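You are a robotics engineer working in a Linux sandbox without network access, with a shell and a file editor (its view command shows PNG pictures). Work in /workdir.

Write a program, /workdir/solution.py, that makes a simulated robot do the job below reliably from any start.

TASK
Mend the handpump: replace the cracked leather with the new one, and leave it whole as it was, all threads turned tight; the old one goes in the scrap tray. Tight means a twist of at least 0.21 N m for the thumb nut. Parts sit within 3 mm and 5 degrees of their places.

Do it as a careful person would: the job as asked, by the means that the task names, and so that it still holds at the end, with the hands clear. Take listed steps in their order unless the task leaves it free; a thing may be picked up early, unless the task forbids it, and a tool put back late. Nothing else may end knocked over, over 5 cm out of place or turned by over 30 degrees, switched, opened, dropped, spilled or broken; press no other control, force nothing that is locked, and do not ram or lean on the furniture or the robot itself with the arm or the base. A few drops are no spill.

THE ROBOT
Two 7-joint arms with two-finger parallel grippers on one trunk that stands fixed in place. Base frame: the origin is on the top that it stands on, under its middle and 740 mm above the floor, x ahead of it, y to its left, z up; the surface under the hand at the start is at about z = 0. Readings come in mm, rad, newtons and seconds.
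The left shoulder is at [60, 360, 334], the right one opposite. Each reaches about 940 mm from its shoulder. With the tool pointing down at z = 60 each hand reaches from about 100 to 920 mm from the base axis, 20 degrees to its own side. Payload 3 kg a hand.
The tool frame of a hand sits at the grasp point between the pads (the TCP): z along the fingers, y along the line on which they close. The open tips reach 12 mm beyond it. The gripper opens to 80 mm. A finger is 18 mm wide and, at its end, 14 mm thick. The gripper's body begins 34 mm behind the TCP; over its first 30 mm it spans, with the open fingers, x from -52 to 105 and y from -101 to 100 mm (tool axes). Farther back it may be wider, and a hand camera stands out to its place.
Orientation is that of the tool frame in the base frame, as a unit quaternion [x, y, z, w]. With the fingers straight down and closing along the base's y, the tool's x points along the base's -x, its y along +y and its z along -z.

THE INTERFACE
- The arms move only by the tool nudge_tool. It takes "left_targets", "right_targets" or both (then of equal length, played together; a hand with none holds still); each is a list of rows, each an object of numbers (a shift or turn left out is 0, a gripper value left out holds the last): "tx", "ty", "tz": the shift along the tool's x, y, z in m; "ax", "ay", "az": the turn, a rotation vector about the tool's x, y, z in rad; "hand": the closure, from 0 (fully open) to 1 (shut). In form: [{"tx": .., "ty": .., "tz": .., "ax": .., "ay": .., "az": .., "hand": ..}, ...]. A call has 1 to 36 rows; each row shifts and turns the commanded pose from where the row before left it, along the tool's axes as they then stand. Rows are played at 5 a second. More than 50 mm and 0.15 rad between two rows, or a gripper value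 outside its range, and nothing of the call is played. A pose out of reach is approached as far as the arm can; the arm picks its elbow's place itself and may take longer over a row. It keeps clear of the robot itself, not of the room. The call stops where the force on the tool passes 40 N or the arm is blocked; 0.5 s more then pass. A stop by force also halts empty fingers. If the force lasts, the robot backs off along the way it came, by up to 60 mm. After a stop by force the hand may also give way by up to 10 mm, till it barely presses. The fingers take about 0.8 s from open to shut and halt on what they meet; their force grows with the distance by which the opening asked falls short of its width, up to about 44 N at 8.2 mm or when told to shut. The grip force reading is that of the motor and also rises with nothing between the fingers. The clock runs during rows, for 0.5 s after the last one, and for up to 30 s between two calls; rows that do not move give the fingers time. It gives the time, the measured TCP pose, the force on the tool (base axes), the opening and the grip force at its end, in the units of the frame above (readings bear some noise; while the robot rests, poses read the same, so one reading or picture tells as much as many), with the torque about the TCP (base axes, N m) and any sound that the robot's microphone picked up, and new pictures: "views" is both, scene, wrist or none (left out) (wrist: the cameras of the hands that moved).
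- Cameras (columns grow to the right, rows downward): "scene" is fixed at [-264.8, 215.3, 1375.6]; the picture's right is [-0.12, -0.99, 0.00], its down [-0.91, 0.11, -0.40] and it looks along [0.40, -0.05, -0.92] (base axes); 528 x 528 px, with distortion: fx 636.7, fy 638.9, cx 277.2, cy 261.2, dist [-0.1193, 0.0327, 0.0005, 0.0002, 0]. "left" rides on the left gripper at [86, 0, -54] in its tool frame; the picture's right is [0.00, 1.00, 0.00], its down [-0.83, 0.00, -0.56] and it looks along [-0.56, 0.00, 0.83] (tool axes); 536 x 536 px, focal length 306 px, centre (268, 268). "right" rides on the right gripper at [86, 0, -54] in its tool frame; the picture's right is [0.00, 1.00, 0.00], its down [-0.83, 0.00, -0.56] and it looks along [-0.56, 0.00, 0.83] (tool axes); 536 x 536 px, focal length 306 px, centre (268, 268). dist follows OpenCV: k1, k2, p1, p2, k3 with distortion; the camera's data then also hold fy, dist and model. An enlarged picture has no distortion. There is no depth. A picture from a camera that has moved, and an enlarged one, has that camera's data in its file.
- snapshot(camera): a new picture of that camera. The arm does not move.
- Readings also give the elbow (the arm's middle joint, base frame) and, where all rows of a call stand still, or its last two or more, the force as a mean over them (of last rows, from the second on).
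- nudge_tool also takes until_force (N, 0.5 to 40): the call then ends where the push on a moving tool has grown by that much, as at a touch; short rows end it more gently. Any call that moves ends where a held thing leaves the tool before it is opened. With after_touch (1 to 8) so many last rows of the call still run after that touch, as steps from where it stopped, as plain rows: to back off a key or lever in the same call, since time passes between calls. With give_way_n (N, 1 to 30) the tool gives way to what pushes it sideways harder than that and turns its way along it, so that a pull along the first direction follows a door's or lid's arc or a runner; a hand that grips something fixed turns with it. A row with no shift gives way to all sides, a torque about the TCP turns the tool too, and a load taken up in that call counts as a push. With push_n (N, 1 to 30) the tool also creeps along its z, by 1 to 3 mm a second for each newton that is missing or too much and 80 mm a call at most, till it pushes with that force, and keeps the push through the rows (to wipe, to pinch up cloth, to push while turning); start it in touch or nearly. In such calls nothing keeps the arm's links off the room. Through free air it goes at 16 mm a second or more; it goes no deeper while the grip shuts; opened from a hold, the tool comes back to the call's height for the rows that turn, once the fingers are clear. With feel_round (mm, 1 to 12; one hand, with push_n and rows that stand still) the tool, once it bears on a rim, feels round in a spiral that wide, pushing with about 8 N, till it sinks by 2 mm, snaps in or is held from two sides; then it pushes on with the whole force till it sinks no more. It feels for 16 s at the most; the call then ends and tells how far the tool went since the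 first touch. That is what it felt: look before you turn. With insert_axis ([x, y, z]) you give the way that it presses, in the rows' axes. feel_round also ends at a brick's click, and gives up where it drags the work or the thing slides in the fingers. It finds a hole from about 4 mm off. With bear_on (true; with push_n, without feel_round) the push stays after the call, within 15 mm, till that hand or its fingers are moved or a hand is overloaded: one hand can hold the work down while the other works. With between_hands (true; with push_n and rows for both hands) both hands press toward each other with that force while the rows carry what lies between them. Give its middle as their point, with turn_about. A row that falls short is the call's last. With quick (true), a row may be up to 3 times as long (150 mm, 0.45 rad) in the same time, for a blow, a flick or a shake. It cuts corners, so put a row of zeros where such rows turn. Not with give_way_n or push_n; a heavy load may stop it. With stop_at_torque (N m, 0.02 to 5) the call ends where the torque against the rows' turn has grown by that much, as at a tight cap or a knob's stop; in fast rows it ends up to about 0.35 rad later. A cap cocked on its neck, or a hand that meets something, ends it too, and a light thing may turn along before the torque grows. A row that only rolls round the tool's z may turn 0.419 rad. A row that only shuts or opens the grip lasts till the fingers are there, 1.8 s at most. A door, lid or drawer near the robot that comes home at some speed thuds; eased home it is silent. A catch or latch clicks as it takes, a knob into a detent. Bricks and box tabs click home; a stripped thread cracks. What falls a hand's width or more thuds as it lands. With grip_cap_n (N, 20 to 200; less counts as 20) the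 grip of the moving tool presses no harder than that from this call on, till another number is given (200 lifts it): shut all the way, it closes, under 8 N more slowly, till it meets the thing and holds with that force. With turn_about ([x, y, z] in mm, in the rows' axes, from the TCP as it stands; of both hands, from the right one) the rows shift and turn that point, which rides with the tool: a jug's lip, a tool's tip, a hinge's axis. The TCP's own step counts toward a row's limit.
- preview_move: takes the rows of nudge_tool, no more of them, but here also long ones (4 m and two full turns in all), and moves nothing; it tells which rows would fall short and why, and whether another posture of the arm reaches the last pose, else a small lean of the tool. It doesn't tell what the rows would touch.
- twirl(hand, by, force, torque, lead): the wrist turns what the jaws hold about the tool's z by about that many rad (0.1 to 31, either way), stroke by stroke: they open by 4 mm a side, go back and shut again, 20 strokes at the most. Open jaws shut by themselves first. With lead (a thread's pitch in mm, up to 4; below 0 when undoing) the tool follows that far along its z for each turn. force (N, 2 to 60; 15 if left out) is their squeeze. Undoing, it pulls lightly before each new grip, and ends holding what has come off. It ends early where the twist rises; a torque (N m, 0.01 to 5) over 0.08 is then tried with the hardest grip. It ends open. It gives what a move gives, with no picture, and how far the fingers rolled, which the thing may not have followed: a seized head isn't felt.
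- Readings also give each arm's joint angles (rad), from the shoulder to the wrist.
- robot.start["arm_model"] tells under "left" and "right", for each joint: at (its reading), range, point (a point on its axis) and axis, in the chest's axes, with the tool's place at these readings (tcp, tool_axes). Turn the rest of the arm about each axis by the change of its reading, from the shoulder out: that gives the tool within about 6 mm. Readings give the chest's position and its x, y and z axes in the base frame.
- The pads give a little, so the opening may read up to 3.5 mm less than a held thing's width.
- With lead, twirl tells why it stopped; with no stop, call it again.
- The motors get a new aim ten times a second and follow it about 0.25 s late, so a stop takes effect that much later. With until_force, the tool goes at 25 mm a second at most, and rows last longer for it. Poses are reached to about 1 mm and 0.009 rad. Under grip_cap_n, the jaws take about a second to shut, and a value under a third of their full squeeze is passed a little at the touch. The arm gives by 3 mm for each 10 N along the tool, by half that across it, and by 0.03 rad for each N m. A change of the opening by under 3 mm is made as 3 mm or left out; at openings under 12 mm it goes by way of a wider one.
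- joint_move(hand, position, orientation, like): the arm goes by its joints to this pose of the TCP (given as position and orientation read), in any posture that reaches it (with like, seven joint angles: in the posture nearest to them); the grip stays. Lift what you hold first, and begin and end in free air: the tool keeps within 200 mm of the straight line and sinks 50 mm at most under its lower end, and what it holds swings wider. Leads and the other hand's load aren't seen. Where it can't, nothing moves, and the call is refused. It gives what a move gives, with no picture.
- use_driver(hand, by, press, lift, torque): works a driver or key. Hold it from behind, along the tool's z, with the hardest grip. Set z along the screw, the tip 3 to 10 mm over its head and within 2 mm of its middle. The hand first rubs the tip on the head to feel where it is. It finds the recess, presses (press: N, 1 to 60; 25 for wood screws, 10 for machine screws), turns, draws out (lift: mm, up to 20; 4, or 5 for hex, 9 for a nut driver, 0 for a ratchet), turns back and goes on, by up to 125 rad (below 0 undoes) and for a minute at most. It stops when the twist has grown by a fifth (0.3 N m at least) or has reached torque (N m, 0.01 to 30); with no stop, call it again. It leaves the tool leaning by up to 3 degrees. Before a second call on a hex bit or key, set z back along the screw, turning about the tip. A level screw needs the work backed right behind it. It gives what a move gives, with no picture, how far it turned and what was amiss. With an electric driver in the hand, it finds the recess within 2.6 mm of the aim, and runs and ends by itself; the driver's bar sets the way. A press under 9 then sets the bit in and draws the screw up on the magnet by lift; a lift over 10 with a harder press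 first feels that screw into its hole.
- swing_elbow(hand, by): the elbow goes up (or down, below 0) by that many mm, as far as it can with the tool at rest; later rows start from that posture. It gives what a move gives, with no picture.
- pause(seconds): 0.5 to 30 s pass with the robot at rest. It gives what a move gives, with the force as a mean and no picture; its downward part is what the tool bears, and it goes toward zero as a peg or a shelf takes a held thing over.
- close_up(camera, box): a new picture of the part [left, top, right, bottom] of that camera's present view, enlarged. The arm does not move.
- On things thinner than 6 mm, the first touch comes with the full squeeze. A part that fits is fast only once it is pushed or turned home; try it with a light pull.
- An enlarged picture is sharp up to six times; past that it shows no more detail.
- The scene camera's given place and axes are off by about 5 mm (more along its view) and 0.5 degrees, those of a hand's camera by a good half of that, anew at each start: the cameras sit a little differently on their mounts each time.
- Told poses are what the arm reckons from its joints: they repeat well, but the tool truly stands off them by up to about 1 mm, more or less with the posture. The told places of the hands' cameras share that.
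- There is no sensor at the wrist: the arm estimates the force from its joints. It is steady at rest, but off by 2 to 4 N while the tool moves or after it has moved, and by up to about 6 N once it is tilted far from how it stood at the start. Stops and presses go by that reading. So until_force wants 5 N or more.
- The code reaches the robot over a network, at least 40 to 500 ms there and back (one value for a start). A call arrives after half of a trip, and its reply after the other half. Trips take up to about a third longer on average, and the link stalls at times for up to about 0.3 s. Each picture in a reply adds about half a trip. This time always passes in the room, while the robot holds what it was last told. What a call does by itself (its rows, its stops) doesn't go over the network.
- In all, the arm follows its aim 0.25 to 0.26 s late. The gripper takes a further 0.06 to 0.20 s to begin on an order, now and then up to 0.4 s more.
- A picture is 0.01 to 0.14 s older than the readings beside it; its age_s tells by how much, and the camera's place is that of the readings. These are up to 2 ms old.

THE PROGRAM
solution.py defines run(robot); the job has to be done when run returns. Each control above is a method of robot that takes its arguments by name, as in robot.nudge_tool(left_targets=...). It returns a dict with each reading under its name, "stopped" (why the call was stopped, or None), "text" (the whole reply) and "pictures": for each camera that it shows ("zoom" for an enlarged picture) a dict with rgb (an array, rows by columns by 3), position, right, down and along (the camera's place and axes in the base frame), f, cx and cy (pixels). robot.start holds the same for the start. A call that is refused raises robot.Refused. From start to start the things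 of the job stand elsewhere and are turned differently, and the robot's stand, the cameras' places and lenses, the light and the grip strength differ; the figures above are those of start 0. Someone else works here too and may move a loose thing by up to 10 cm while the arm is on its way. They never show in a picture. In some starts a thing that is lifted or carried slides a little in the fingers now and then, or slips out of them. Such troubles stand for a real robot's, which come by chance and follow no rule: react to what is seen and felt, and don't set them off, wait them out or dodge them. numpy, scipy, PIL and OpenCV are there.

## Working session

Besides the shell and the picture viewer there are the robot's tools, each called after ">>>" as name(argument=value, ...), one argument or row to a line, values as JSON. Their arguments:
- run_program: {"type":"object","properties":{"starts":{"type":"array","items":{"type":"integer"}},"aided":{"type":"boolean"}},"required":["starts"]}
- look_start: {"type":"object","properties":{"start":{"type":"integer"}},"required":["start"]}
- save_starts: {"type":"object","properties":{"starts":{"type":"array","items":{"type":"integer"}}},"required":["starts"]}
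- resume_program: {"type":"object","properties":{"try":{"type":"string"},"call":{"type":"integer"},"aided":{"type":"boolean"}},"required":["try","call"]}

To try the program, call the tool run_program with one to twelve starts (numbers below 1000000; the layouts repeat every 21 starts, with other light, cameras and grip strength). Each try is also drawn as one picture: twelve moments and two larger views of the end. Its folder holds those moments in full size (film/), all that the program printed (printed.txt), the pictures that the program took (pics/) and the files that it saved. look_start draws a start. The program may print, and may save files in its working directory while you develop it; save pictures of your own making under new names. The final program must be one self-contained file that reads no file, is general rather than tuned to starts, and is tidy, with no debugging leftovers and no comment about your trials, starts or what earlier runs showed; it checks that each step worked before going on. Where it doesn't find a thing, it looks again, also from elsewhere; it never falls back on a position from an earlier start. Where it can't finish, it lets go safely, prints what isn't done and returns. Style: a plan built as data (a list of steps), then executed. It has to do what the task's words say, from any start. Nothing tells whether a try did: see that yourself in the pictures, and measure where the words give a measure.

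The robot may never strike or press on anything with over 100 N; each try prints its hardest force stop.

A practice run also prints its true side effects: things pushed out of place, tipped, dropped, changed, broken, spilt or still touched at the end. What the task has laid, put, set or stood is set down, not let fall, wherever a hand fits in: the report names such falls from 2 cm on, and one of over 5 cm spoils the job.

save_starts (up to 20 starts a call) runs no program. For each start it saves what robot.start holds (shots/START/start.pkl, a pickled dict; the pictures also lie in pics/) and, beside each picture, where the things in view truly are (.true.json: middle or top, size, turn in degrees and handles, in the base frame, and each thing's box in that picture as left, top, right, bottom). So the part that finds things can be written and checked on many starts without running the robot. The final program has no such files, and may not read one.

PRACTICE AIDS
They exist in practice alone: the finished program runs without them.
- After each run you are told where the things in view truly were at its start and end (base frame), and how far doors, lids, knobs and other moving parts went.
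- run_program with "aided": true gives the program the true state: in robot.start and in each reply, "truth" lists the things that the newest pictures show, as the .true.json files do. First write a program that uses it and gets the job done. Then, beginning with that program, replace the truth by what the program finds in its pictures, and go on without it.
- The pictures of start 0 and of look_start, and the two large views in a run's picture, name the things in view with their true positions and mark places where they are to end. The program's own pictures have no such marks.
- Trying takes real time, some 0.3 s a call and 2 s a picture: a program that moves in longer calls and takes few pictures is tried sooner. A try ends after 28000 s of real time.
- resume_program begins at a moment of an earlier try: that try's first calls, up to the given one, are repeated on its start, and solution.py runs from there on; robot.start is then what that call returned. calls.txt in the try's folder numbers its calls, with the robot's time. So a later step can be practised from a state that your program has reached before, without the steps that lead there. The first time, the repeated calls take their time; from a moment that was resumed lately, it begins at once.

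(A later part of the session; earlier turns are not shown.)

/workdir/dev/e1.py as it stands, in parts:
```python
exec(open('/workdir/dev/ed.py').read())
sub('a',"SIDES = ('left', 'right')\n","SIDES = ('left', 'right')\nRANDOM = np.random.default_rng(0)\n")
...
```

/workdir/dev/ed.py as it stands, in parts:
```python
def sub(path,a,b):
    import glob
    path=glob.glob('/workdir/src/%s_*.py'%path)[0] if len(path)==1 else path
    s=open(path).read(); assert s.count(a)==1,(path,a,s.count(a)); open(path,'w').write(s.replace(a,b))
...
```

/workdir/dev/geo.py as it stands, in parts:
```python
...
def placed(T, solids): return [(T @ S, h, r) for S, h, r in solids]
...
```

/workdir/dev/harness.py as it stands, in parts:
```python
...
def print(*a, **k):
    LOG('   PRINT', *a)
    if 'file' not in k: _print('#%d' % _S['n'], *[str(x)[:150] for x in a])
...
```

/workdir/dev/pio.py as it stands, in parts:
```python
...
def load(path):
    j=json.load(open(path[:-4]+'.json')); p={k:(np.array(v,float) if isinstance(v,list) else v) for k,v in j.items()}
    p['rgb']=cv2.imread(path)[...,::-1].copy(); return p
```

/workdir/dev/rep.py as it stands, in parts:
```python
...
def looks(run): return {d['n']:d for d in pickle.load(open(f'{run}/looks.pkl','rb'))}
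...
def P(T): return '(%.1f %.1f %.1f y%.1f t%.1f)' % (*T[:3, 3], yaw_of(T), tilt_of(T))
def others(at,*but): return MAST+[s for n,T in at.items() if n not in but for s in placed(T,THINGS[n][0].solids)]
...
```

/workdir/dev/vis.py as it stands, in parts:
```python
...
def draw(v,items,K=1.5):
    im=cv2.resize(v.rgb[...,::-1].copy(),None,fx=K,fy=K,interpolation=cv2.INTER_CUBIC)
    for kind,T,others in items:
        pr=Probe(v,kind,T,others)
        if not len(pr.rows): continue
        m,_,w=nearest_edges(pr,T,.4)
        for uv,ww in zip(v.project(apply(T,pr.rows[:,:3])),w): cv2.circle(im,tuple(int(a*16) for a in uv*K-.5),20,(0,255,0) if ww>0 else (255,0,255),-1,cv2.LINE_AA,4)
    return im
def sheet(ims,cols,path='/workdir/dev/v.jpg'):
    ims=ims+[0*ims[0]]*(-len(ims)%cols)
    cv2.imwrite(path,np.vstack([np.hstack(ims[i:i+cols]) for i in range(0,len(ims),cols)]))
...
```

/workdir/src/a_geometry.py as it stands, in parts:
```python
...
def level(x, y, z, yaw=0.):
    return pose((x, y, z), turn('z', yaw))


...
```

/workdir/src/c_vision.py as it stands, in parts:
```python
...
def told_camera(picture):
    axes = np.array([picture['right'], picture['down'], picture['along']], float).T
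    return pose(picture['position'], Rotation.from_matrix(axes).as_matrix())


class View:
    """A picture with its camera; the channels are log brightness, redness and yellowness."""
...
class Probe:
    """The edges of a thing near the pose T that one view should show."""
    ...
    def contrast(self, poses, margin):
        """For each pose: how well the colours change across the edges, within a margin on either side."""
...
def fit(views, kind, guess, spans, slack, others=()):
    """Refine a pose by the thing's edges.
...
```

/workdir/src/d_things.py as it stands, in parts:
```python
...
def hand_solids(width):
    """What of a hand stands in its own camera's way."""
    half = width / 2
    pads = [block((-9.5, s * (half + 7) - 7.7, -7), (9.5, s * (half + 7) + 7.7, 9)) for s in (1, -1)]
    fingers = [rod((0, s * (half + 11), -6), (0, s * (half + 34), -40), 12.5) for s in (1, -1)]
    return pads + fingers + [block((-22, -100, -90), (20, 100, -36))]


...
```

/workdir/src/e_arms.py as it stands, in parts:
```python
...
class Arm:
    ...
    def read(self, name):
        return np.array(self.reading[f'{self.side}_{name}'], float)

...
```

```bash
cd /workdir; cat src/f_routes.py src/c_vision.py
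```

```text
# ------------------------------------------------------------------------------------------ routes

# How a thing is held: the TCP's height over its bottom, the least and greatest width there, the
# jaws' opening on the way in, their force, the lift that frees it from the studs, the height that
# the hand keeps over it while it comes near, and its grips (azimuth, lean, half a stroke, cost).
# The hand is too wide to stand upright beside the barrel, so it leans away from the pump at a nut.
# A gripped leather narrows, so its holes fit the studs only if the jaws close gently and across it.
Hold = namedtuple('Hold', 'height widths opening force rise headroom grips')
NUT_HOLD = Hold(17.5, (18., 31.), 40., 200., 16., 0.,
                [(a, lean, 0, cost) for a in range(0, 360, 10) for lean, cost in ((25, 0), (-45, 1.5), (45, 2))])
NUT_TURNING = NUT_HOLD._replace(rise=11., grips=[(a + 180 * (lean < 0), lean, half, 150 / half + abs(a) / 200 + cost)
                                                 for lean, cost in ((25, 0), (38, .8), (-50, 1.2))
                                                 for a in range(-60, 61, 6) for half in (50, 45, 40, 34, 27, 21, 16)])
LEATHER_LEANS = 0, -12, 10, 16, 22, -25, -38
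LEATHER_HOLD = Hold(19.2, (16., 25.), 44., 20., 42., 0.,
                    [(a, lean, 0, abs(lean) / 25) for a in range(0, 360, 10) for lean in LEATHER_LEANS])
LEATHER_ON_STUDS = LEATHER_HOLD._replace(grips=[(side + a, lean, 0, (a / 12) ** 2 + abs(lean) / 25)
                                                for side in (0, 180) for a in range(-20, 21, 5) for lean in LEATHER_LEANS])
PUMP_HOLD = Hold(112., (47., 57.), 76., 200., 42., 40.,
                 [(a, lean, 0, cost) for a in range(0, 360, 15) for lean, cost in ((-55, 0), (-48, .2), (-65, 2), (55, 3))])

THINGS = {'handpump': (HANDPUMP, None), 'base': (BASE, None), 'tray': (TRAY, None), 'leaflet': (LEAFLET, None),
          'pump': (PUMP, PUMP_HOLD), 'right nut': (NUT, NUT_HOLD), 'left nut': (NUT, NUT_HOLD),
          'cracked leather': (OLD_LEATHER, LEATHER_HOLD), 'new leather': (NEW_LEATHER, LEATHER_HOLD)}
SEATS = {'pump': level(0, 0, PUMP_SEAT), 'right nut': level(STUDS[1], 0, NUT_SEAT), 'left nut': level(STUDS[0], 0, NUT_SEAT, 180),
         'cracked leather': level(0, 0, LEATHER_SEAT), 'new leather': level(0, 0, LEATHER_SEAT)}
GATE, ASKEW = 70., 4.

Grip = namedtuple('Grip', 'pose stance half cost')
Taking = namedtuple('Taking', 'cost grip first last')
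# One end of a route: the thing's pose there, the arm's posture at the gate, and the hand's stances:
# at the gate with open jaws, gripping, with the thing lifted clear, at carrying height, and midway.
End = namedtuple('End', 'pose posture gate grip lifted over via')
Route = namedtuple('Route', 'cost arm near far')


def gate_of(s, hold):
    """The stance from which the hand comes in to a grip."""
    return raised(backed(s, GATE), hold.headroom)


def grips_on(kind, hold, T):
    """The grips on a thing at T.  If it lies askew, the jaws close along the line about which it is tipped."""
    tilt, slope = tilt_of(T), np.degrees(np.arctan2(T[1, 2], T[0, 2]))
    if tilt < ASKEW:
        return [Grip(T, stance(T[:3, 3] + hold.height * UP, yaw_of(T) + a, lean), *rest) for a, lean, *rest in hold.grips]
    if kind is not NUT:
        places = [(T, apply(T, hold.height * UP), slope + a, 0.) for a in (0, 180)]
    elif tilt > 170:
        feet = [footing(T) @ level(0, 0, 0, yaw) for yaw in range(0, 360, 20)]
        places = [(F @ lying(tilt), apply(F, hold.height * UP), yaw_of(F) + a, 0.) for F in feet for a in (0, 180)]
    else:
        places = [(T, apply(footing(T), hold.height * UP), slope + a, 0.) for a in (0, 180)]
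        places += [(T, apply(footing(T), (-3.5, 0, 16)), slope + a, 2.) for a in (90, 270) if tilt > 80]
    return [Grip(pose_, stance(place, azimuth, lean), 0, cost) for pose_, place, azimuth, cost in places
            for lean in (-50, -38, -25, -12, 0, 12, 25)]


def stance_for(T, held, azimuth):
    """The stance that brings a thing to T if it has the pose `held` in the tool's frame."""
    s = stance_of(T @ inverse(held), azimuth)
    return shifted(s, T[:3, 3] - (tool_pose(s) @ held)[:3, 3])


def tightness(gap):
    return np.maximum(0, 1 - gap / 14) ** 2


def awkwardness(Q):
    return .1 * np.linalg.norm((Q - LOOKOUT)[:, :6], axis=1)


def takings(arm, room, room_with_thing, hold, grips):
    """The ways to make one of the grips, turn the thing and lift it, the cheapest first."""
    ways = np.array([[gate_of(s, hold), backed(s, GATE - 15), s, swung(s, -half), swung(s, half),
                      *[raised(swung(s, k * half), hold.rise) for k in (1, -1, 0)]] for _, s, half, _ in grips])
    costs = np.array([grip.cost for grip in grips]) + arm.dislike(ways[:, 2:5]).max(1)
    fitting = np.flatnonzero(np.all([room_with_thing.hand_fits(ways[:, k]) for k in range(5)], 0))
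    if not len(fitting):
        return []
    first, index = room_with_thing.postures(ways[fitting, 0], int(np.clip(1500 / len(fitting), 10, 60)))
    last, gap = room_with_thing.follow(first, ways[fitting[index], :5])
    first, last, index, gap = (a[gap > 0] for a in (first, last, fitting[index], gap))
    last, lift_gap = room.follow(last, ways[index, 4:])
    costs = costs[index] + tightness(np.minimum(gap, lift_gap)) + awkwardness(first)
    return [Taking(costs[i], grips[index[i]], first[i], last[i]) for i in np.argsort(costs) if lift_gap[i] > 0]


def draft_route(name, taking, far):
    """The stances of a carry from a taking to the pose `far`, and their cost; None if the grip does not suit."""
    kind, hold = THINGS[name]
    a = taking.grip.stance
    held = inverse(tool_pose(a)) @ taking.grip.pose
    b = stance_for(far, held, a[3])
    if abs((far @ inverse(held))[2, 1]) > .14 or abs(b[4]) > 66:
        return None
    b[3] -= 360 * np.sign(b[3] - a[3]) * (RANDOM.random() < .2)
    lifted, extra = raised(a, hold.rise), RANDOM.choice([0, 0, 35, 70, 130])
    leave = shifted(lifted, extra * UP + (kind is NUT) * (35 * np.sign(a[4]) * heading(a[3]) + 15 * UP))
    arrive = raised(b, RANDOM.choice([45, 75, max(45, leave[2] - b[2])]))
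    detour = RANDOM.choice([0, 1]) * RANDOM.uniform([-30, -90, 0, -40, 0], [150, 90, 110, 40, 0])
    cost = (abs(b[3] - a[3]) + extra + arrive[2] - b[2] + np.linalg.norm(detour)) / 200 + .3 * RANDOM.random()
    way = [gate_of(a, hold), a, lifted, leave, (leave + arrive) / 2 + detour, arrive, b, backed(b, GATE), gate_of(b, hold)]
    balls = np.array(kind.balls, float)
    return taking.cost + cost, way, np.c_[apply(held, balls[:, :3]), balls[:, 3]]


def find_routes(arm, room, taken, name, fars):
    """Some cheap routes from one of the takings to one of `fars` (pose, cost), the cheapest first."""
    drafts = []
    for _ in range(3000 if taken and fars else 0):
        taking = taken[int(len(taken) * RANDOM.random() ** 2.5)]
        far, far_cost = fars[int(len(fars) * RANDOM.random() ** 2)]
        draft = draft_route(name, taking, far)
        if draft:
            drafts.append((draft[0] + far_cost + arm.dislike(draft[1][6]), *draft[1:], taking.first, taking.last, taking.grip.pose, far))
    drafts.sort(key=lambda draft: draft[0])
    for batch in filter(None, (drafts[a:b] for a, b in itertools.pairwise((0, 200, 500, 1000, 1800, 3000)))):
        costs, ways, loads, firsts, Q, nears, poses = (np.array(part) for part in zip(*batch))
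        live = np.flatnonzero(np.all([room.hand_fits(ways[:, k]) for k in range(3, 9)], 0))
        gaps = np.full(len(batch), 50.)
        for legs, loaded in ((slice(2, 4), False), (slice(3, 6), True), (slice(5, 9), False)):
            Q[live], gap = room.follow(Q[live], ways[live, legs], loads[live] if loaded else None)
            gaps[live], live = np.minimum(gaps[live], gap), live[gap > 0]
        if len(live):
            costs += tightness(gaps) + awkwardness(Q)
            return [Route(costs[i], arm, End(nears[i], firsts[i], *ways[i, :5]),
                          End(poses[i], Q[i], *ways[i, [8, 6]], raised(ways[i, 6], 33), *ways[i, [5, 4]]))
                    for i in live[np.argsort(costs[live])]]
    return []


def free_spots(kind, solids, origin):
    """Poses (with costs, the cheapest first) in which a thing can stand on the bench."""
    poses = np.array([level(x, y, 0, yaw) for x in range(90, 421, 30) for y in range(-420, 391, 30) for yaw in range(0, 360, 30)])
    balls = np.array(kind.balls + [(0, 0, 110, 30)], float)
    free = (Solids(solids).distance(riding(poses, balls)) - balls[:, 3]).min(1)
    wanted = 55 if kind is NUT else 80
    cost = np.linalg.norm(poses[:, :2, 3] - origin[:2, 3], axis=1) / 250 + np.maximum(wanted - free, 0) / 20
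    return [(poses[i], cost[i]) for i in np.argsort(cost) if free[i] > 15][:1500]

# ------------------------------------------------------------------------------------------ vision

def bilinear(image, uv):
    uv = (uv - .5).astype(np.float32)
    return cv2.remap(image, uv[..., 0], uv[..., 1], cv2.INTER_LINEAR, borderMode=cv2.BORDER_REPLICATE)


def told_camera(picture):
    axes = np.array([picture['right'], picture['down'], picture['along']], float).T
    return pose(picture['position'], Rotation.from_matrix(axes).as_matrix())


class View:
    """A picture with its camera; the channels are log brightness, redness and yellowness."""

    def __init__(self, picture, camera, screens=()):
        self.camera, self.eye, self.screens = camera, camera[:3, 3], list(screens)
        self.f, self.centre = picture['f'], np.array([picture['cx'], picture['cy']])
        self.size = np.array(picture['rgb'].shape[1::-1])
        r, g, b = cv2.split(cv2.GaussianBlur(picture['rgb'].astype(np.float32), (0, 0), .8))
        total = r + g + b + 30
        self.channels = np.dstack([np.log(total), (r - g) / total, (g - b) / total])

    def project(self, points):
        local = (points - self.eye) @ self.camera[:3, :3]
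        return self.centre + self.f * local[..., :2] / np.maximum(local[..., 2:], 1.)

    def inside(self, uv, border=3.):
        return ((uv > border) & (uv < self.size - border)).all(-1)

    def sees(self, points, solids):
        seen = self.inside(self.project(points))
        if self.screens + solids:
            seen[seen] = ~Solids(self.screens + solids).hide(points[seen], self.eye)
        return seen

    def from_above(self, corner, step):
        """The homography from the cells of a level grid to this picture."""
        lens = np.array([[self.f, 0, self.centre[0] - .5], [0, self.f, self.centre[1] - .5], [0, 0, 1]])
        return lens @ self.camera[:3, :3].T @ np.c_[[step, 0, 0], [0, step, 0], corner - self.eye]


class Probe:
    """The edges of a thing near the pose T that one view should show."""

    def __init__(self, view, kind, T, others):
        rows = kind.edges(apply(inverse(T), view.eye))
        rows = rows[view.sees(apply(T, rows[:, :3] + 2.5 * rows[:, 6:9]), placed(T, kind.solids) + others)]
        self.view, self.rows, self.tones = view, rows, TONES[rows[:, 9].astype(int)]
        self.pixels = view.f / np.linalg.norm(apply(T, rows[:, :3]) - view.eye, axis=1)

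    def lines(self, poses):
        """For each pose: where the edges lie in the picture, and the directions along them and out of the thing."""
        uv, ahead, outside = (self.view.project(riding(poses, self.rows[:, :3] + .2 * shift))
                              for shift in (0., self.rows[:, 3:6], self.rows[:, 6:9]))
        along = unit(ahead - uv + 1e-9)
        across = along[..., ::-1] * [1, -1]
        return uv, along, across * np.sign(((outside - uv) * across).sum(-1, keepdims=True))

    def strength(self, rise):
        signed = (rise * self.tones[:, :3]).sum(-1)
        return np.maximum(signed + self.tones[:, 3] * np.linalg.norm(rise * ANY_TONE, axis=-1), 0)

    def contrast(self, poses, margin):
        """For each pose: how well the colours change across the edges, within a margin on either side."""
        reach = np.maximum(margin * self.pixels, 1.5)[:, None]
        image = cv2.blur(self.view.channels, (int(np.median(reach) / 2) * 2 + 1,) * 2)
        scores = []
        for batch in np.array_split(poses, 1 + len(poses) // 2000):
            uv, _, across = self.lines(batch)
            rise = bilinear(image, uv + reach * across) - bilinear(image, uv - reach * across)
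            scores.append((np.tanh(self.strength(rise) / 2) * self.view.inside(uv)).sum(1))
        return np.concatenate(scores)

    def misses(self, T, window):
        """Per edge point: how many pixels it lies off the nearest edge, how the pose moves it, and its weight."""
        tolerance = 1.2 + window * self.pixels
        (uv, *moved), (along, *_), (across, *_) = self.lines(nudged(T, .05 * np.eye(7, 6, -1)))
        offsets = .5 * np.arange(-int(2 * tolerance.max()) - 7, int(2 * tolerance.max()) + 8)
        line = uv + offsets[:, None, None] * across
        profile = sum(bilinear(self.view.channels, line + k * along) for k in (-2, -1, 0, 1, 2)) / 5
        strength = self.strength(profile[6:] - profile[:-6]) * self.view.inside(line[3:-3], 1)
        low, mid, high, offsets = strength[:-2], strength[1:-1], strength[2:], offsets[4:-4]
        nearness = np.maximum(1 - (offsets[:, None] / tolerance) ** 2, 0)
        merit = ((mid >= low) & (mid > high) & (mid > .35)) * mid * nearness
        pick = merit.argmax(0), np.arange(len(uv))
        bend = np.minimum(low[pick] - 2 * mid[pick] + high[pick], -1e-6)
        miss = offsets[pick[0]] + .25 * np.clip((low[pick] - high[pick]) / bend, -1, 1)
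        weight = (merit[pick] > 0) * np.tanh(mid[pick]) * (nearness[pick] / np.hypot(.6, .25 * self.pixels)) ** 2
        return miss, ((moved - uv) * across).sum(2).T / .05, weight


def capture(probes, T, spans):
    """The pose within +-spans whose edges fall best on those in the pictures, by ever finer sampling."""
    radius = np.linalg.norm(probes[0].rows[:, :3], axis=1).mean()
    per_mm = np.repeat([1., np.degrees(1 / radius)], 3)
    margin = np.clip((spans / per_mm).max() / 2.5, 1.5, 6.)
    count = np.clip(3 * np.prod(np.maximum(2 * spans / per_mm / margin, 1)), 400, 8000)
    changes = RANDOM.uniform(-spans, spans, (int(count), 6))
    while True:
        scores = sum(probe.contrast(nudged(T, changes), margin) for probe in probes)
        best = changes[np.argsort(-scores)[:20]]
        if margin < 1:
            return nudged(T, best)[0]
        changes = np.clip(np.repeat(best, 20, 0) + RANDOM.normal(0, margin / 2 * per_mm, (400, 6)), -spans, spans)
        margin *= .65


class Fit(namedtuple('Fit', 'pose found missed')):
    """A pose, with the numbers of edge points that the pictures bore out and did not."""

    @property
    def share(self):
        return self.found / max(self.found + self.missed, 1)

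    @property
    def evidence(self):
        return self.found - self.missed


def fit(views, kind, guess, spans, slack, others=()):
    """Refine a pose by the thing's edges.

    `spans` is how far to search and `slack` how far the pose may be expected to stray, both as
    three shifts and three turns in the thing's axes.
    """
    def probes_at(T):
        probes = [probe for probe in (Probe(view, kind, T, list(others)) for view in views) if len(probe.rows)]
        return probes if sum(len(probe.rows) for probe in probes) >= 12 else []
    T, probes, slack = guess, probes_at(guess), np.array(slack, float)
    if probes and any(spans):
        T = capture(probes, T, np.array(spans, float))
        probes = probes_at(T)
    if not probes:
        return Fit(guess, 0, 0)
    for window in (1.2, 1.2, .8, .6, .4, .4, .3, .3):
        miss, moves, weight = (np.concatenate(part) for part in zip(*(probe.misses(T, window) for probe in probes)))
        stray = inverse(guess) @ T
        stray = np.r_[stray[:3, 3], Rotation.from_matrix(stray[:3, :3]).as_rotvec(degrees=True)]
        normal = moves.T @ (moves * weight[:, None]) + np.diag(slack ** -2)
        T = nudged(T, np.linalg.solve(normal, moves.T @ (weight * miss) - stray / slack ** 2)[None])[0]
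    return Fit(T, int(np.sum(weight > 0)), int(np.sum(weight == 0)))


def search(views, kind, low, high, z, step=5.):
    """Poses of an upright thing between two corners of the bench, the likeliest first."""
    shape = tuple(int(n) + 1 for n in (np.subtract(high, low) / step))
    rows = kind.edges(1e6 * UP)
    rows = rows[np.linspace(0, len(rows) - 1, min(len(rows), 44)).astype(int)]
    outward = rows[:, 6:9] * [kind.margin, kind.margin, 0] / np.sqrt(.5)
    yaws = np.arange(0, kind.period, 7.5)
    score = np.zeros((len(yaws), shape[1], shape[0]), np.float32)
    for view, tone in itertools.product(views, set(rows[:, 9])):
        image = cv2.GaussianBlur(view.channels @ TONES[int(tone), :3].astype(np.float32), (0, 0), 1.)
        for (k, yaw), i in itertools.product(enumerate(yaws), np.flatnonzero(rows[:, 9] == tone)):
            outer, inner = (cv2.warpPerspective(image, view.from_above(apply(level(*low, z, yaw), p), step), shape,
                                                flags=cv2.WARP_INVERSE_MAP | cv2.INTER_NEAREST, borderValue=np.nan)
                            for p in (rows[i, :3] + outward[i], rows[i, :3] - outward[i]))
            rise = np.clip(outer - inner, -1, 1.25) - .25
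            np.add(score[k], rise, out=score[k], where=np.isfinite(rise))
    best = score.max(0)
    rows_, columns = np.nonzero((best == cv2.dilate(best, np.ones((9, 9)))) & (best > .15 * len(rows)))
    return [level(low[0] + step * c, low[1] + step * r, z, yaws[score[:, r, c].argmax()])
            for r, c in sorted(zip(rows_, columns), key=lambda cell: -best[cell])]
```

View /workdir/dev/keep/617_zoom.png

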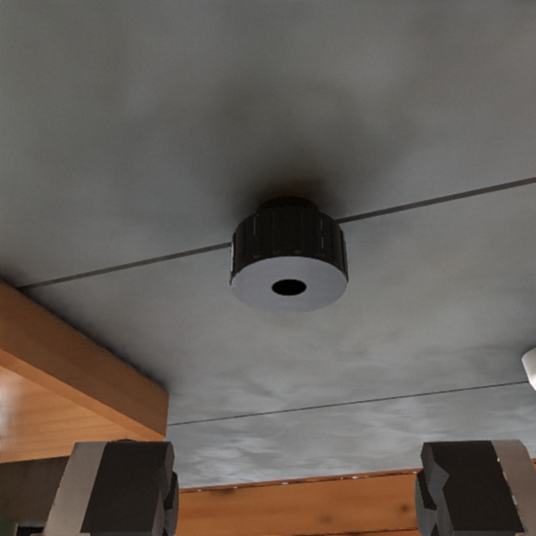

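```bash
cd /workdir; cat src/b_edges.py; cat dev/vis.py; cat dev/rep.py; cat dev/keep/617_zoom.json | head -c 900; grep -E 'NO ROUTE|FAILED|NOPATH|Error' dev/t5a.txt dev/t5b.txt | wc -l; tail -15 dev/t5a.txt
```

```text
# ------------------------------------------------------------------------------ edges of the things

# An edge is a table of rows: point, tangent, outward direction, tone.  The tone says how the
# channels of a picture change on the way out, and how much any change at all counts.
DARK, LIGHT, WARM, BRASS, RED, ANY = range(6)
TONES = np.array([[6, 0, 0, 0], [-6, 0, 0, 0], [0, -3, -15, .25], [0, 0, -14, .5], [0, -9, 13, .15], [0, 0, 0, 1.]])
ANY_TONE = np.array([5., 14., 14.])


def edge_rows(points, tangents, outward, tone):
    points = np.asarray(points, float)
    return np.c_[points, np.broadcast_to(tangents, points.shape), np.broadcast_to(outward, points.shape),
                 np.full(len(points), tone)]


def segment(a, b, outward, tone, count=8):
    return edge_rows(np.linspace(a, b, count), unit(np.subtract(b, a)), unit(outward), tone)


def circle(x, y, radius, count, start=0., end=360.):
    """An outline: points and outward normals in the plane z = 0."""
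    normals = np.array([heading(a) for a in start + (np.arange(count) + .5) * (end - start) / count])
    return [x, y, 0] + radius * normals, normals


def hull(discs, spacing):
    """The outline of a belt laid anticlockwise round discs (x, y, radius)."""
    def bearing(a, b):
        return np.degrees(np.arctan2(b[1] - a[1], b[0] - a[0]) - np.arccos((a[2] - b[2]) / np.hypot(b[0] - a[0], b[1] - a[1])))
    parts = []
    for before, a, b in zip(np.roll(discs, 1, 0), discs, np.roll(discs, -1, 0)):
        end = bearing(a, b)
        sweep = (end - bearing(before, a)) % 360
        parts.append(circle(*a, max(1, int(np.radians(sweep) * a[2] / spacing * 1.5)), end - sweep, end))
        ends = [[d[0], d[1], 0] + d[2] * heading(end) for d in (a, b)]
        line = np.linspace(*ends, int(np.linalg.norm(ends[1] - ends[0]) / spacing) + 2)[1:-1]
        parts.append((line, np.broadcast_to(heading(end), line.shape)))
    return tuple(np.concatenate(p) for p in zip(*parts))


def rectangle(x, y, corner, spacing):
    return hull([(i * (x - corner), j * (y - corner), corner) for i, j in ((1, 1), (-1, 1), (-1, -1), (1, -1))], spacing)


def rim(outline, z, tone, way=1.):
    """An outline at the top (way 1) or the bottom (way -1) of a thing, or round a level face (way 0)."""
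    points, normals = outline
    return edge_rows(points + z * UP, np.cross(UP, normals), unit(normals + way * UP), tone)


def hole(x, radius, z, tone):
    points, normals = circle(x, 0, radius, 14)
    return rim((points, -normals), z, tone, 0.)


def silhouette(outline, low, high, eye, tone, ends=(True, True)):
    """The rims that bound an upright prism as seen from `eye`."""
    near = ((eye - outline[0]) * outline[1]).sum(1) > 0
    bottom, top = rim(outline, low, tone, -1.), rim(outline, high, tone)
    return np.r_[bottom[(near if eye[2] > low else ~near) & ends[0]], top[(~near if eye[2] > high else near) & ends[1]]]


def flanks(a, b, radius, eye, tone, count=6):
    """The two straight outlines of a cylinder from a to b."""
    a, b = np.array(a, float), np.array(b, float)
    axis = unit(b - a)
    sight = eye - a - ((eye - a) @ axis) * axis
    k = radius / max(np.linalg.norm(sight), radius)
    if k > .8:
        return np.zeros((0, 10))
    normals = [k * unit(sight) + s * np.sqrt(1 - k * k) * np.cross(axis, unit(sight)) for s in (1, -1)]
    return np.concatenate([segment(a + radius * n, b + radius * n, n, tone, count) for n in normals])

import sys,pickle,glob,time; sys.path.insert(0,'/workdir/dev')
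for f in sorted(glob.glob('/workdir/src/[a-d]_*.py')): exec(compile(open(f).read(),f,'exec'))
from pio import load
from ortho import truth
np.set_printoptions(precision=2,suppress=True,linewidth=200)
def layout(i):
    th=truth(i); x,y,_=th['brass pump']['centre']; x-=11
    extra={1:(185,143,-94),9:(289,223,-69),19:(228,203,-57)}
    f=lambda t:level(*t['centre'][:2],0,t['yaw'])
    tray=f(th['scrap tray']) if 'scrap tray' in th else level(*extra[i%21][:2],0,extra[i%21][2])
    return dict(base=level(x,y,0,-90),tray=tray,new=f(th['new leather']),leaflet=f(th['pump leaflet']))
def mount(i,side):
    s=pickle.load(open(f'/workdir/shots/{i}/start.pkl','rb'))
    T=pose(s[side+'_position'],Rotation.from_quat(s[side+'_orientation']).as_matrix()); v=View(s['pictures'][side])
    f=fit([v],Kind(finger_edges(80)),T,[9,9,9,0,0,0],[3,3,3,.3,.3,.3])
    return inverse(f.pose@inverse(T)@v.camera)@v.camera@np.eye(4) if 0 else inverse(v.camera)@T@inverse(f.pose)@v.camera, inverse(v.camera)@T
def view(path,mt,w=80):
    p=load(path); v0=View(p); v=View(p,mt[0],placed(v0.camera@mt[1],hand_solids(w))); v.rgb=p['rgb']; return v
def draw(v,items,K=1.5):
    im=cv2.resize(v.rgb[...,::-1].copy(),None,fx=K,fy=K,interpolation=cv2.INTER_CUBIC)
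    for kind,T,others in items:
        pr=Probe(v,kind,T,others)
        if not len(pr.rows): continue
        m,_,w=nearest_edges(pr,T,.4)
        for uv,ww in zip(v.project(apply(T,pr.rows[:,:3])),w): cv2.circle(im,tuple(int(a*16) for a in uv*K-.5),20,(0,255,0) if ww>0 else (255,0,255),-1,cv2.LINE_AA,4)
    return im
def sheet(ims,cols,path='/workdir/dev/v.jpg'):
    ims=ims+[0*ims[0]]*(-len(ims)%cols)
    cv2.imwrite(path,np.vstack([np.hstack(ims[i:i+cols]) for i in range(0,len(ims),cols)]))
def diff(A,B,period=360):
    return np.r_[(A[:3,3]-B[:3,3]),(yaw_of(A)-yaw_of(B)+period/2)%period-period/2]
def nearest_edges(pr,T,win): return pr.misses(T,win)
Fit.count=property(lambda f:f.found)
exec(open('/workdir/dev/vis.py').read())
for f in sorted(glob.glob('/workdir/src/[e-z]_*.py')): exec(compile(open(f).read(),f,'exec'))
def looks(run): return {d['n']:d for d in pickle.load(open(f'{run}/looks.pkl','rb'))}
def rview(run,n):
    L=looks(run); d=L[n]; p=load(sorted(glob.glob(f'{run}/pics/*.png'))[list(L).index(n)-len(L)]); v=View(p,d['pose']@d['mount'] if 'mount' in d else d['pose']@MOUNT,placed(d['pose'],hand_solids(d['width']))); v.rgb=p['rgb']; v.d=d; return v
def P(T): return '(%.1f %.1f %.1f y%.1f t%.1f)' % (*T[:3, 3], yaw_of(T), tilt_of(T))
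def others(at,*but): return MAST+[s for n,T in at.items() if n not in but for s in placed(T,THINGS[n][0].solids)]
def groups(v,parts,T,others,win=.6):
    "mean outward miss (mm) per edge group; parts: name -> f(eye) rows"
    out={}
    for k,f in parts.items():
        pr=Probe(v,Kind(f),T,others)
        if not len(pr.rows): continue
        m,_,w=nearest_edges(pr,T,win); ok=w>0
        out[k]=(m/pr.pixels)[ok],len(m)
    return out
def showgroups(gs):
    for k in sorted({k for g in gs for k in g}):
        m=np.concatenate([g[k][0] for g in gs if k in g]); n=sum(g[k][1] for g in gs if k in g)
        if len(m): print('  %-14s found %3d/%3d median %.2f iqr %.2f'%(k,len(m),n,np.median(m),np.subtract(*np.percentile(m,[75,25]))))
        else: print('  %-14s none of %d'%(k,n))
def truepose(d,name):
    t=[t for t in d['truth'] or [] if t['name']==name and 'centre' in t]
    if not t: return None
    t=t[0]; off={'brass pump':(0,11,82)}.get(name,(0,0,11))
    return level(*t['centre'],t['yaw'])@level(*(-np.array(off,float)))
{"position": [306.8, -254.1, 94.0], "right": [-0.3393, -0.9406, 0.0055], "down": [-0.4821, 0.179, 0.8576], "along": [-0.8077, 0.2884, -0.5143], "f": 607.6, "cx": 274.0, "cy": 274.0, "age_s": 0.029}0
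pump      l c3.4 [86, 26] [186.  30.  90. -55.] [420. 390.  90. -55.]  path 3 2 t 2
cracked l r c1.7 [198, 303] [186.  30. -90.   0.] [289. 223. -69.   0.]  path 3 2 t 4
new leath l c2.5 [177, 270] [ 111. -164.   66.    0.] [186.  30. -85.   0.]  path 4 3 t 9
pump      l c1.0 [66, 24] [420. 390.  90. -55.] [186.  30.  90. -55.]  path 2 3 t 9
left nut  r c1.6 [74, 256] [420. -30.  50.  25.] [186.  92.  90.  25.]  path 3 3 t 3
right nut l c2.0 [320, 93] [360.  60.  30.  25.] [186. -32. -90.  25.]  path 2 3 t 4
--- 10 [186.  30.] [ 156. -145.]
right nut l c4.9 [321, 104] [186. -32. -90.  25.] [420. 240. -30.  25.]  path 5 3 t 5
left nut  r c3.0 [75, 251] [186.  92.  90.  25.] [420. 150.  30.  25.]  path 5 3 t 2
pump      l c4.2 [79, 32] [186.  30.  90. -55.] [420. 390.  90. -55.]  path 3 2 t 3
cracked l r c1.8 [176, 267] [186.  30. -90.   0.] [264. 240. -62.   0.]  path 3 2 t 3
new leath l c2.3 [179, 272] [ 156. -145.  -69.    0.] [186.  30.  85.   0.]  path 2 3 t 10
pump      l c0.9 [82, 27] [420. 390.  90. -55.] [186.  30.  90. -55.]  path 2 3 t 7
left nut  r c1.6 [85, 252] [420. 150.  60.  25.] [186.  92.  90.  25.]  path 3 4 t 3
right nut l c2.9 [327, 98] [420. 240. -40.  25.] [186. -32. -90.  25.] via path 2 3 t 5
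```

```bash
cd /workdir; cat > dev/t40.py <<'E'
exec(open('/workdir/dev/rep.py').read())
p=load('/workdir/dev/keep/617_zoom.png')
v=View(p,told_camera(p)); v.rgb=p['rgb']
ims=[]
for k in range(6):
    g=level(182.9,-210,0)
    f=fit([v],NUT,g,(8.4,8.4,0,0,0,0),(5,5,.01,.01,.01,.01))
    print(P(f.pose),f.found,f.missed,round(f.share,2))
    if k<1: ims.append(draw(v,[(NUT,f.pose,[])],1.3))
for k in range(4):
    f=fit([v],NUT,g,(20,20,0,0,0,0),(15,15,.01,.01,.01,.01))
    print(P(f.pose),f.found,f.missed,round(f.share,2))
ims.append(draw(v,[(NUT,f.pose,[])],1.3))
sheet(ims,2)
E
OMP_NUM_THREADS=1 python3 dev/t40.py
```

```text
(185.0 -214.4 -0.0 y0.0 t0.0) 56 17 0.77
(185.0 -214.4 -0.0 y0.0 t0.0) 56 17 0.77
(185.0 -214.4 -0.0 y0.0 t0.0) 56 17 0.77
(185.0 -214.4 -0.0 y0.0 t0.0) 56 17 0.77
(185.0 -214.4 -0.0 y0.0 t0.0) 56 17 0.77
(185.0 -214.4 -0.0 y0.0 t0.0) 56 17 0.77
(193.8 -219.0 -0.0 y-0.0 t0.0) 23 50 0.32
(185.0 -214.4 -0.0 y0.0 t0.0) 56 17 0.77
(185.0 -214.4 -0.0 y0.0 t0.0) 56 17 0.77
(185.0 -214.4 -0.0 y0.0 t0.0) 56 17 0.77
```

```bash
cd /workdir; cat > dev/t40.py <<'E'
exec(open('/workdir/dev/rep.py').read())
p=load('/workdir/dev/keep/617_zoom.png')
v=View(p,told_camera(p)); v.rgb=p['rgb']
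src=open('/workdir/src/c_vision.py').read()
a=src.index('def capture'); b=src.index('class Fit')
for cap in (6,3,2.5,2,1.5):
    exec(src[a:b].replace('1.5, 6.)','1.5, %f)'%cap))
    ok=0; t=time.time()
    rs=np.random.default_rng(0)
    for k in range(40):
        g=level(*(np.array([185,-214.4])+rs.uniform(-7,7,2)),0)
        f=fit([v],NUT,g,(8.4,8.4,0,0,0,0),(5,5,.01,.01,.01,.01))
        ok+=f.share>.6
    print(cap,ok,time.time()-t)
E
OMP_NUM_THREADS=1 python3 dev/t40.py; ls dev/keep runs/026_start5 runs/026_start0; ls runs/*/pics -d
```

```text
6 40 2.492298126220703
3 40 2.445047378540039
2.5 40 1.9301929473876953
2 40 1.4831864833831787
1.5 40 1.1608200073242188
dev/keep:
008_start1
008_start13
008_start15
008_start16
008_start17
008_start18
008_start19
008_start2
008_start3
008_start5
008_start6
008_start9
009_start4
014_start0
014_start1
014_start2
014_start3
014_start4
014_start9
023
616_left.json
616_left.png
617_zoom.json
617_zoom.png

runs/026_start0:
calls.txt
film.png
log.txt
looks.pkl
printed.txt
solution.py
state_0_7.pkl
state_10_388.pkl
state_11_426.pkl
state_12_534.pkl
state_13_567.pkl
state_1_41.pkl
state_2_93.pkl
state_3_97.pkl
state_4_127.pkl
state_5_190.pkl
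state_6_226.pkl
state_7_278.pkl
state_8_316.pkl
state_9_354.pkl

runs/026_start5:
calls.txt
film.png
log.txt
looks.pkl
printed.txt
solution.py
state_0_7.pkl
state_10_412.pkl
state_11_450.pkl
state_12_544.pkl
state_12_555.pkl
state_12_571.pkl
state_13_607.pkl
state_1_40.pkl
state_2_101.pkl
state_3_107.pkl
state_4_142.pkl
state_4_172.pkl
state_5_232.pkl
state_6_267.pkl
state_7_300.pkl
state_8_337.pkl
state_9_376.pkl
runs/027_start5/pics
```

```bash
cd /workdir; grep -n -B12 -A6 'is not where it was' runs/026_start5/log.txt | cut -c1-220 | tail -24; cat > dev/t40.py <<'E'
exec(open('/workdir/dev/rep.py').read())
L=looks('runs/026_start5')
print([k for k in L if 545<k<560])
d=L[554] if 554 in L else L[553]
print(d.keys())
p=load('/workdir/dev/keep/617_zoom.png')
v=View(p,d['pose']@d['mount'],placed(d['pose'],hand_solids(d['width']))); v.rgb=p['rgb']
print(v.eye, p['position'])
for k in range(10):
    g=level(182.9,-210,0)
    f=fit([v],NUT,g,(8.4,8.4,0,0,0,0),(5,5,.01,.01,.01,.01),others(d['at'],'right nut'))
    print(P(f.pose),f.found,f.missed,round(f.share,2))
E
OMP_NUM_THREADS=1 python3 dev/t40.py
```

```text
763-#547 joint r t1478.3 r0 [ 300.3  -359.7   681.2   179.88   -4.24] F[ 0.7  2.1 -0.7] Tz0.01 w40.3 g0 ['stops so far: 2, the hardest at 40 N']
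764-#548 nudge l t1485.1 r1 [ 300.   360.1  681.1 -180.    -3.9] e[ 0.32  0.05 -0.34] lag0.00 F[-0.6  1.1  0.3] Tz-0.16 w39.7 g0 ['stops so far: 2, the hardest at 40 N']
765-#549 joint l t1488.5 r0 [429.   171.2  627.4  107.15   5.85] F[-0.3  2.8 -1.2] Tz-0.26 w39.7 g0 ['stops so far: 2, the hardest at 40 N']
766-#550 joint l t1490.9 r0 [429.5  -57.   551.5   38.04   5.53] F[ 1.   0.2 -0.2] Tz-0.23 w39.7 g0 ['stops so far: 2, the hardest at 40 N']
767-#551 joint l t1493.2 r0 [ 311.3  -250.6   471.8   -31.47  -18.95] F[0.9 1.  0.3] Tz-0.41 w39.7 g0 ['stops so far: 2, the hardest at 40 N']
768-#552 joint l t1494.9 r0 [ 280.2  -262.1   272.6   -21.91    7.66] F[-1.8  1.2  0.4] Tz-0.12 w39.7 g0 ['stops so far: 2, the hardest at 40 N']
769-#553 joint l t1496.7 r0 [ 210.5  -220.3    80.5   -19.89   25.05] F[-1.4  0.9 -0.1] Tz-0.21 w39.7 g0 ['stops so far: 2, the hardest at 40 N']
770-#554 previ l tNone ['every row is in reach']
771-   > arrive left right nut [ 0.86  0.7   0.42  1.79  0.08  0.99 -2.32] [ 0.76  0.28  0.56  2.18  0.05  1.12 -2.71] . -> True [1.0s]
772-   > start_route right nut (136.1 -81.9 86.5 y-90.0 t0.0) . -> left [6.7s]
773-#555 close l tNone  
774-   > examine . right nut (182.9 -210.0 -0.0 y-60.0 t0.0) 1.4 -> (187.1 -211.3 -0.0 y-60.0 t0.0) share 0.30 n 22 [0.1s]
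775:   !! reach_for left right nut (182.9 -210.0 -0.0 y-60.0 t0.0) [ 182.9  -210.02   17.5   -20.     25.  ] -> the right nut is not where it was
776:   PRINT put the right nut on: the right nut is not where it was
777-=== step 12 () after call 555
778-#556 joint l t1501.1 r0 [ 218.1  -229.2   341.7    11.74   48.01] F[ 0.7  2.7 -1.4] Tz-0.05 w39.7 g0 ['stops so far: 2, the hardest at 40 N']
779-#557 joint l t1503.3 r0 [338.8  -56.3  390.9   57.21  29.83] F[-1.2  0.7 -0.1] Tz-0.21 w39.7 g0 ['stops so far: 2, the hardest at 40 N']
780-#558 joint l t1505.4 r0 [364.6  139.4  444.   121.7   -7.26] F[-0.1  1.5  0.2] Tz-0.18 w39.7 g0 ['stops so far: 2, the hardest at 40 N']
781-#559 joint l t1507.5 r0 [ 297.9   302.1   473.3  -179.83  -30.97] F[-2.1  2.2  0.7] Tz-0.12 w39.7 g0 ['stops so far: 2, the hardest at 40 N']
782-#560 joint r t1509.6 r0 [ 305.9  -278.9   460.2  -175.09  -30.3 ] F[ 0.5 -0.2  0.3] Tz0.12 w40.3 g0 ['stops so far: 2, the hardest at 40 N']
[555]Traceback (most recent call last):
  File "/workdir/dev/t40.py", line 4, in <module>
    d=L[554] if 554 in L else L[553]
                              ~^^^^^
KeyError: 553
```

```bash
cd /workdir; sed -i 's/^d=L.*/d=L[555]/' dev/t40.py; cat >> dev/t40.py <<'E'
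src=open('/workdir/src/c_vision.py').read()
a=src.index('def capture'); b=src.index('class Fit')
for cap in (6,3,2.5,2,1.5):
    exec(src[a:b].replace('1.5, 6.)','1.5, %f)'%cap))
    ok=0; t=time.time()
    rs=np.random.default_rng(0)
    for k in range(40):
        g=level(*(np.array([180,-209])+rs.uniform(-7,7,2)),0,-60)
        f=fit([v],NUT,g,(8.4,8.4,0,0,0,0),(5,5,.01,.01,.01,.01))
        ok+=f.share>.6
    print(cap,ok,time.time()-t)
sheet([draw(v,[(NUT,T,[])],1.3) for T in (level(187.1,-211.3,0),f.pose)],2)
E
OMP_NUM_THREADS=1 python3 dev/t40.py
```

```text
[555]
dict_keys(['n', 'side', 'pose', 'width', 'q', 'mount', 'at', 'truth'])
[ 302.57 -249.15   94.36] [ 306.8 -254.1   94. ]
(179.3 -209.0 -0.0 y0.0 t0.0) 59 14 0.81
(179.3 -209.0 -0.0 y0.0 t0.0) 59 14 0.81
(179.3 -209.0 -0.0 y0.0 t0.0) 59 14 0.81
(179.3 -209.0 -0.0 y0.0 t0.0) 59 14 0.81
(179.3 -209.0 -0.0 y0.0 t0.0) 59 14 0.81
(179.3 -209.0 -0.0 y0.0 t0.0) 59 14 0.81
(179.3 -209.0 -0.0 y0.0 t0.0) 59 14 0.81
(179.3 -209.0 -0.0 y0.0 t0.0) 59 14 0.81
(179.3 -209.0 -0.0 y0.0 t0.0) 59 14 0.81
(179.3 -209.0 -0.0 y0.0 t0.0) 59 14 0.81
6 40 2.0960185527801514
3 40 2.735755205154419
2.5 40 2.645020008087158
2 40 2.4084115028381348
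1.5 40 1.2891175746917725
```

```bash
cd /workdir; cat > dev/t41.py <<'E'
exec(open('/workdir/dev/rep.py').read())
L=looks('runs/026_start5'); d=L[555]
p=load('/workdir/dev/keep/617_zoom.png')
v=View(p,d['pose']@d['mount'],placed(d['pose'],hand_solids(d['width']))); v.rgb=p['rgb']
g=level(182.9,-210,0,-60)
pr=Probe(v,NUT,g,others(d['at'],'right nut'))
xs=np.arange(-12,12.1,.5)
G=np.array([level(179.3+x,-209+y,0,-60) for x in xs for y in xs])
for m in (6,4.5,3.36,2.2,1.4,.9):
    s=pr.contrast(G,m).reshape(len(xs),-1)
    pk=np.argwhere((s==cv2.dilate(s.astype(np.float32),np.ones((7,7)))) | (s.astype(np.float32)==cv2.dilate(s.astype(np.float32),np.ones((7,7)))))
    print(m,[(xs[i],xs[j],round(s[i,j],1)) for i,j in sorted(pk,key=lambda c:-s[tuple(c)])[:4]])
E
OMP_NUM_THREADS=1 python3 dev/t41.py | sed 's/np.float64//g'; cat dev/x7.py
```

```text
6 [((12.0), (-5.0), (67.9)), ((-2.0), (-2.5), (59.9)), ((-0.5), (3.0), (58.5))]
4.5 [((10.5), (-3.0), (64.9)), ((1.0), (-0.5), (58.3))]
3.36 [((11.0), (-4.0), (61.1)), ((7.0), (-2.5), (60.1)), ((1.5), (-1.0), (59.2)), ((-6.0), (1.5), (42.8))]
2.2 [((2.5), (-1.5), (57.5)), ((7.0), (-2.5), (52.9)), ((9.0), (-3.5), (52.9)), ((12.0), (-4.5), (51.8))]
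1.4 [((2.0), (-0.5), (57.0)), ((8.0), (-2.5), (45.0)), ((8.0), (4.0), (30.8)), ((10.5), (4.5), (29.6))]
0.9 [((1.0), (-0.5), (54.5)), ((8.5), (-2.5), (33.7)), ((10.5), (4.0), (26.0)), ((6.5), (-9.0), (23.2))]
def run(robot):
    robot.snapshot(camera='left'); robot.close_up(camera='left',box=[130,130,400,400])
```

```bash
cd /workdir; python3 - <<'E'
exec(open('dev/ed.py').read())
sub('c',"1.5, 6.)","1.5, min(radius / 9, 6.))")
E
ls dev/keep/023 | head; ls dev/keep/023/* | wc -l; cat dev/build.py; cat dev/ed.py; ls dev
```

```text
023_start0
023_start1
023_start13
023_start15
023_start16
023_start17
023_start18
023_start19
023_start2
023_start5
283
import sys,glob,base64
# usage: build.py final | dev [state.pkl|-] [steps]
src=''.join(open(f).read() for f in sorted(glob.glob('/workdir/src/*.py')))
if sys.argv[1]!='final':
    res=base64.b64encode(open(sys.argv[2],'rb').read()).decode() if len(sys.argv)>2 and sys.argv[2]!='-' else None
    steps=eval(sys.argv[3]) if len(sys.argv)>3 else None
    src+="\nRESUME=%r\nSTEPS=%r\nTRACE='examine seek see_held start_route arrive reach_nut reach_for set_down thread_on feel_centre look_around still_there deliver'.split()\n"%(res,steps)
    if len(sys.argv)>4: src+=open(sys.argv[4]).read()
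    src+=open('/workdir/dev/harness.py').read()
open('/workdir/solution.py','w').write(src); compile(src,'s','exec'); print(len(src.split('\n')),'lines')
def sub(path,a,b):
    import glob
    path=glob.glob('/workdir/src/%s_*.py'%path)[0] if len(path)==1 else path
    s=open(path).read(); assert s.count(a)==1,(path,a,s.count(a)); open(path,'w').write(s.replace(a,b))
def cut(path,a,b,new):
    "replace from the start of a up to the start of b"
    import glob
    path=glob.glob('/workdir/src/%s_*.py'%path)[0] if len(path)==1 else path
    s=open(path).read(); assert s.count(a)==1,(path,a,s.count(a)); i=s.index(a); k=s.index(b,i+1) if b else len(s); open(path,'w').write(s[:i]+new+s[k:])
a.txt
bad_0.pkl
bad_14.pkl
build.py
dims.py
e1.py
e2.py
e3.py
ed.py
exp1.py
exp2.py
exp3.py
exp4.py
exp5.py
exp6.py
exp7.py
f.sh
fingercal.py
geo.py
harness.py
keep
kin.py
lg.sh
lib0.py
m0.png
m1.png
m2.png
m3.png
mont.py
ortho.py
ov.py
pio.py
prev1.pkl
prev2.pkl
reach.py
rep.py
src_v1
src_v2
src_v3
src_v4
summ.py
t1.py
t10.py
t11.py
t12.py
t13.py
t14.py
t15.py
t16.py
t17.py
t18.py
t19.py
t2.py
t20.py
t21.py
t22.py
t23.py
t24.py
t25.py
t26.py
t27.py
t28.py
t29.py
t3.py
t30.py
t31.py
t32.py
t33.py
t34.py
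t35.py
t36.py
t37.py
t4.py
t40.py
t41.py
t5.py
t5a.txt
t5b.txt
t6.py
t7.py
t8.py
t9.py
v.jpg
vis.py
x1.py
x2.py
x3.py
x4.py
x5.py
x6.py
x7.py
```

```bash
cd /workdir; python3 dev/build.py final
```

```text
1730 lines
```

>>> run_program(
  starts=[49,50,52,53],
)

```text
start 49: the program ran to its end; ended at 1569 s after 677 calls; force stops 0; side effects: none; picture: runs/028_start49/film.png
truly, at the start (base frame, mm): new leather middle [181.0, -163.0, 11.0], turned 93.0 degrees; brass pump middle [197.0, 30.0, 156.0], turned -90.0 degrees; thumb nut middle [186.0, 92.0, 89.0], turned -90.0 degrees; thumb nut middle [186.0, -32.0, 89.0], turned -90.0 degrees; cracked leather middle [186.0, 30.0, 81.0], turned -90.0 degrees; scrap top [339.0, 266.0, 4.0], turned -64.0 degrees; pump leaflet middle [369.0, -324.0, 133.0], turned -96.0 degrees; scrap tray middle [339.0, 266.0, 16.0], turned -64.0 degrees
truly, at the end (base frame, mm): new leather middle [186.0, 31.0, 81.0], turned -90.0 degrees; brass pump middle [197.0, 31.0, 156.0], turned -90.0 degrees; thumb nut middle [186.0, 92.0, 89.0], turned -130.0 degrees; thumb nut middle [186.0, -32.0, 89.0], turned 161.0 degrees; cracked leather middle [342.0, 268.0, 15.0], turned 129.0 degrees; scrap top [339.0, 266.0, 4.0], turned -64.0 degrees; pump leaflet middle [369.0, -324.0, 133.0], turned -96.0 degrees
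Done. Twist in N m: left nut 0.40, right nut 0.47

start 50: the program ran to its end; ended at 1500 s after 631 calls; force stops 0; side effects: none; picture: runs/028_start50/film.png
truly, at the start (base frame, mm): new leather middle [94.0, -163.0, 11.0], turned -166.0 degrees; brass pump middle [197.0, 30.0, 156.0], turned -90.0 degrees; thumb nut middle [186.0, 92.0, 89.0], turned -90.0 degrees; thumb nut middle [186.0, -32.0, 89.0], turned -90.0 degrees; scrap top [268.0, 255.0, 4.0], turned -72.0 degrees; pump leaflet middle [433.0, -292.0, 133.0], turned -83.0 degrees; scrap tray middle [268.0, 255.0, 16.0], turned -72.0 degrees
truly, at the end (base frame, mm): new leather middle [186.0, 31.0, 81.0], turned -91.0 degrees; brass pump middle [197.0, 31.0, 156.0], turned -90.0 degrees; thumb nut middle [186.0, 92.0, 89.0], turned -123.0 degrees; thumb nut middle [186.0, -32.0, 89.0], turned -105.0 degrees; cracked leather middle [270.0, 256.0, 15.0], turned -72.0 degrees; scrap top [268.0, 255.0, 4.0], turned -72.0 degrees; pump leaflet middle [433.0, -292.0, 133.0], turned -83.0 degrees
Done. Twist in N m: left nut 0.47, right nut 0.34

start 52: the program ran to its end; ended at 1553 s after 601 calls; force stops 0; side effects: none; picture: runs/028_start52/film.png
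truly, at the start (base frame, mm): new leather middle [156.0, -145.0, 11.0], turned 116.0 degrees; brass pump middle [197.0, 30.0, 156.0], turned -90.0 degrees; thumb nut middle [186.0, 92.0, 89.0], turned -90.0 degrees; thumb nut middle [186.0, -32.0, 89.0], turned -90.0 degrees; scrap top [264.0, 240.0, 4.0], turned -62.0 degrees; pump leaflet middle [405.0, -164.0, 133.0], turned -92.0 degrees; scrap tray middle [264.0, 240.0, 16.0], turned -62.0 degrees
truly, at the end (base frame, mm): new leather middle [186.0, 31.0, 81.0], turned -90.0 degrees; brass pump middle [197.0, 31.0, 156.0], turned -90.0 degrees; thumb nut middle [186.0, 92.0, 89.0], turned -108.0 degrees; thumb nut middle [186.0, -32.0, 90.0], turned 16.0 degrees; cracked leather middle [266.0, 245.0, 15.0], turned -63.0 degrees; scrap top [264.0, 240.0, 4.0], turned -62.0 degrees; pump leaflet middle [405.0, -164.0, 133.0], turned -92.0 degrees
Done. Twist in N m: left nut 0.52, right nut 0.33

start 53: the program ran to its end; ended at 1625 s after 651 calls; force stops 0; side effects: none; picture: runs/028_start53/film.png
truly, at the start (base frame, mm): new leather middle [121.0, -184.0, 11.0], turned -51.0 degrees; brass pump middle [197.0, 30.0, 156.0], turned -90.0 degrees; thumb nut middle [186.0, 92.0, 89.0], turned -90.0 degrees; thumb nut middle [186.0, -32.0, 89.0], turned -90.0 degrees; scrap top [315.0, 225.0, 4.0], turned -92.0 degrees; pump leaflet middle [467.0, -273.0, 133.0], turned -97.0 degrees; scrap tray middle [315.0, 225.0, 16.0], turned -92.0 degrees
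truly, at the end (base frame, mm): new leather middle [186.0, 29.0, 81.0], turned -89.0 degrees; brass pump middle [197.0, 31.0, 156.0], turned -89.0 degrees; thumb nut middle [186.0, 92.0, 89.0], turned -159.0 degrees; thumb nut middle [186.0, -32.0, 89.0], turned -10.0 degrees; cracked leather middle [315.0, 220.0, 15.0], turned -92.0 degrees; scrap top [315.0, 225.0, 4.0], turned -92.0 degrees; pump leaflet middle [467.0, -273.0, 133.0], turned -97.0 degrees
put the right nut on: the right nut is not where it was
Done. Twist in N m: left nut 0.33, right nut 0.40
```

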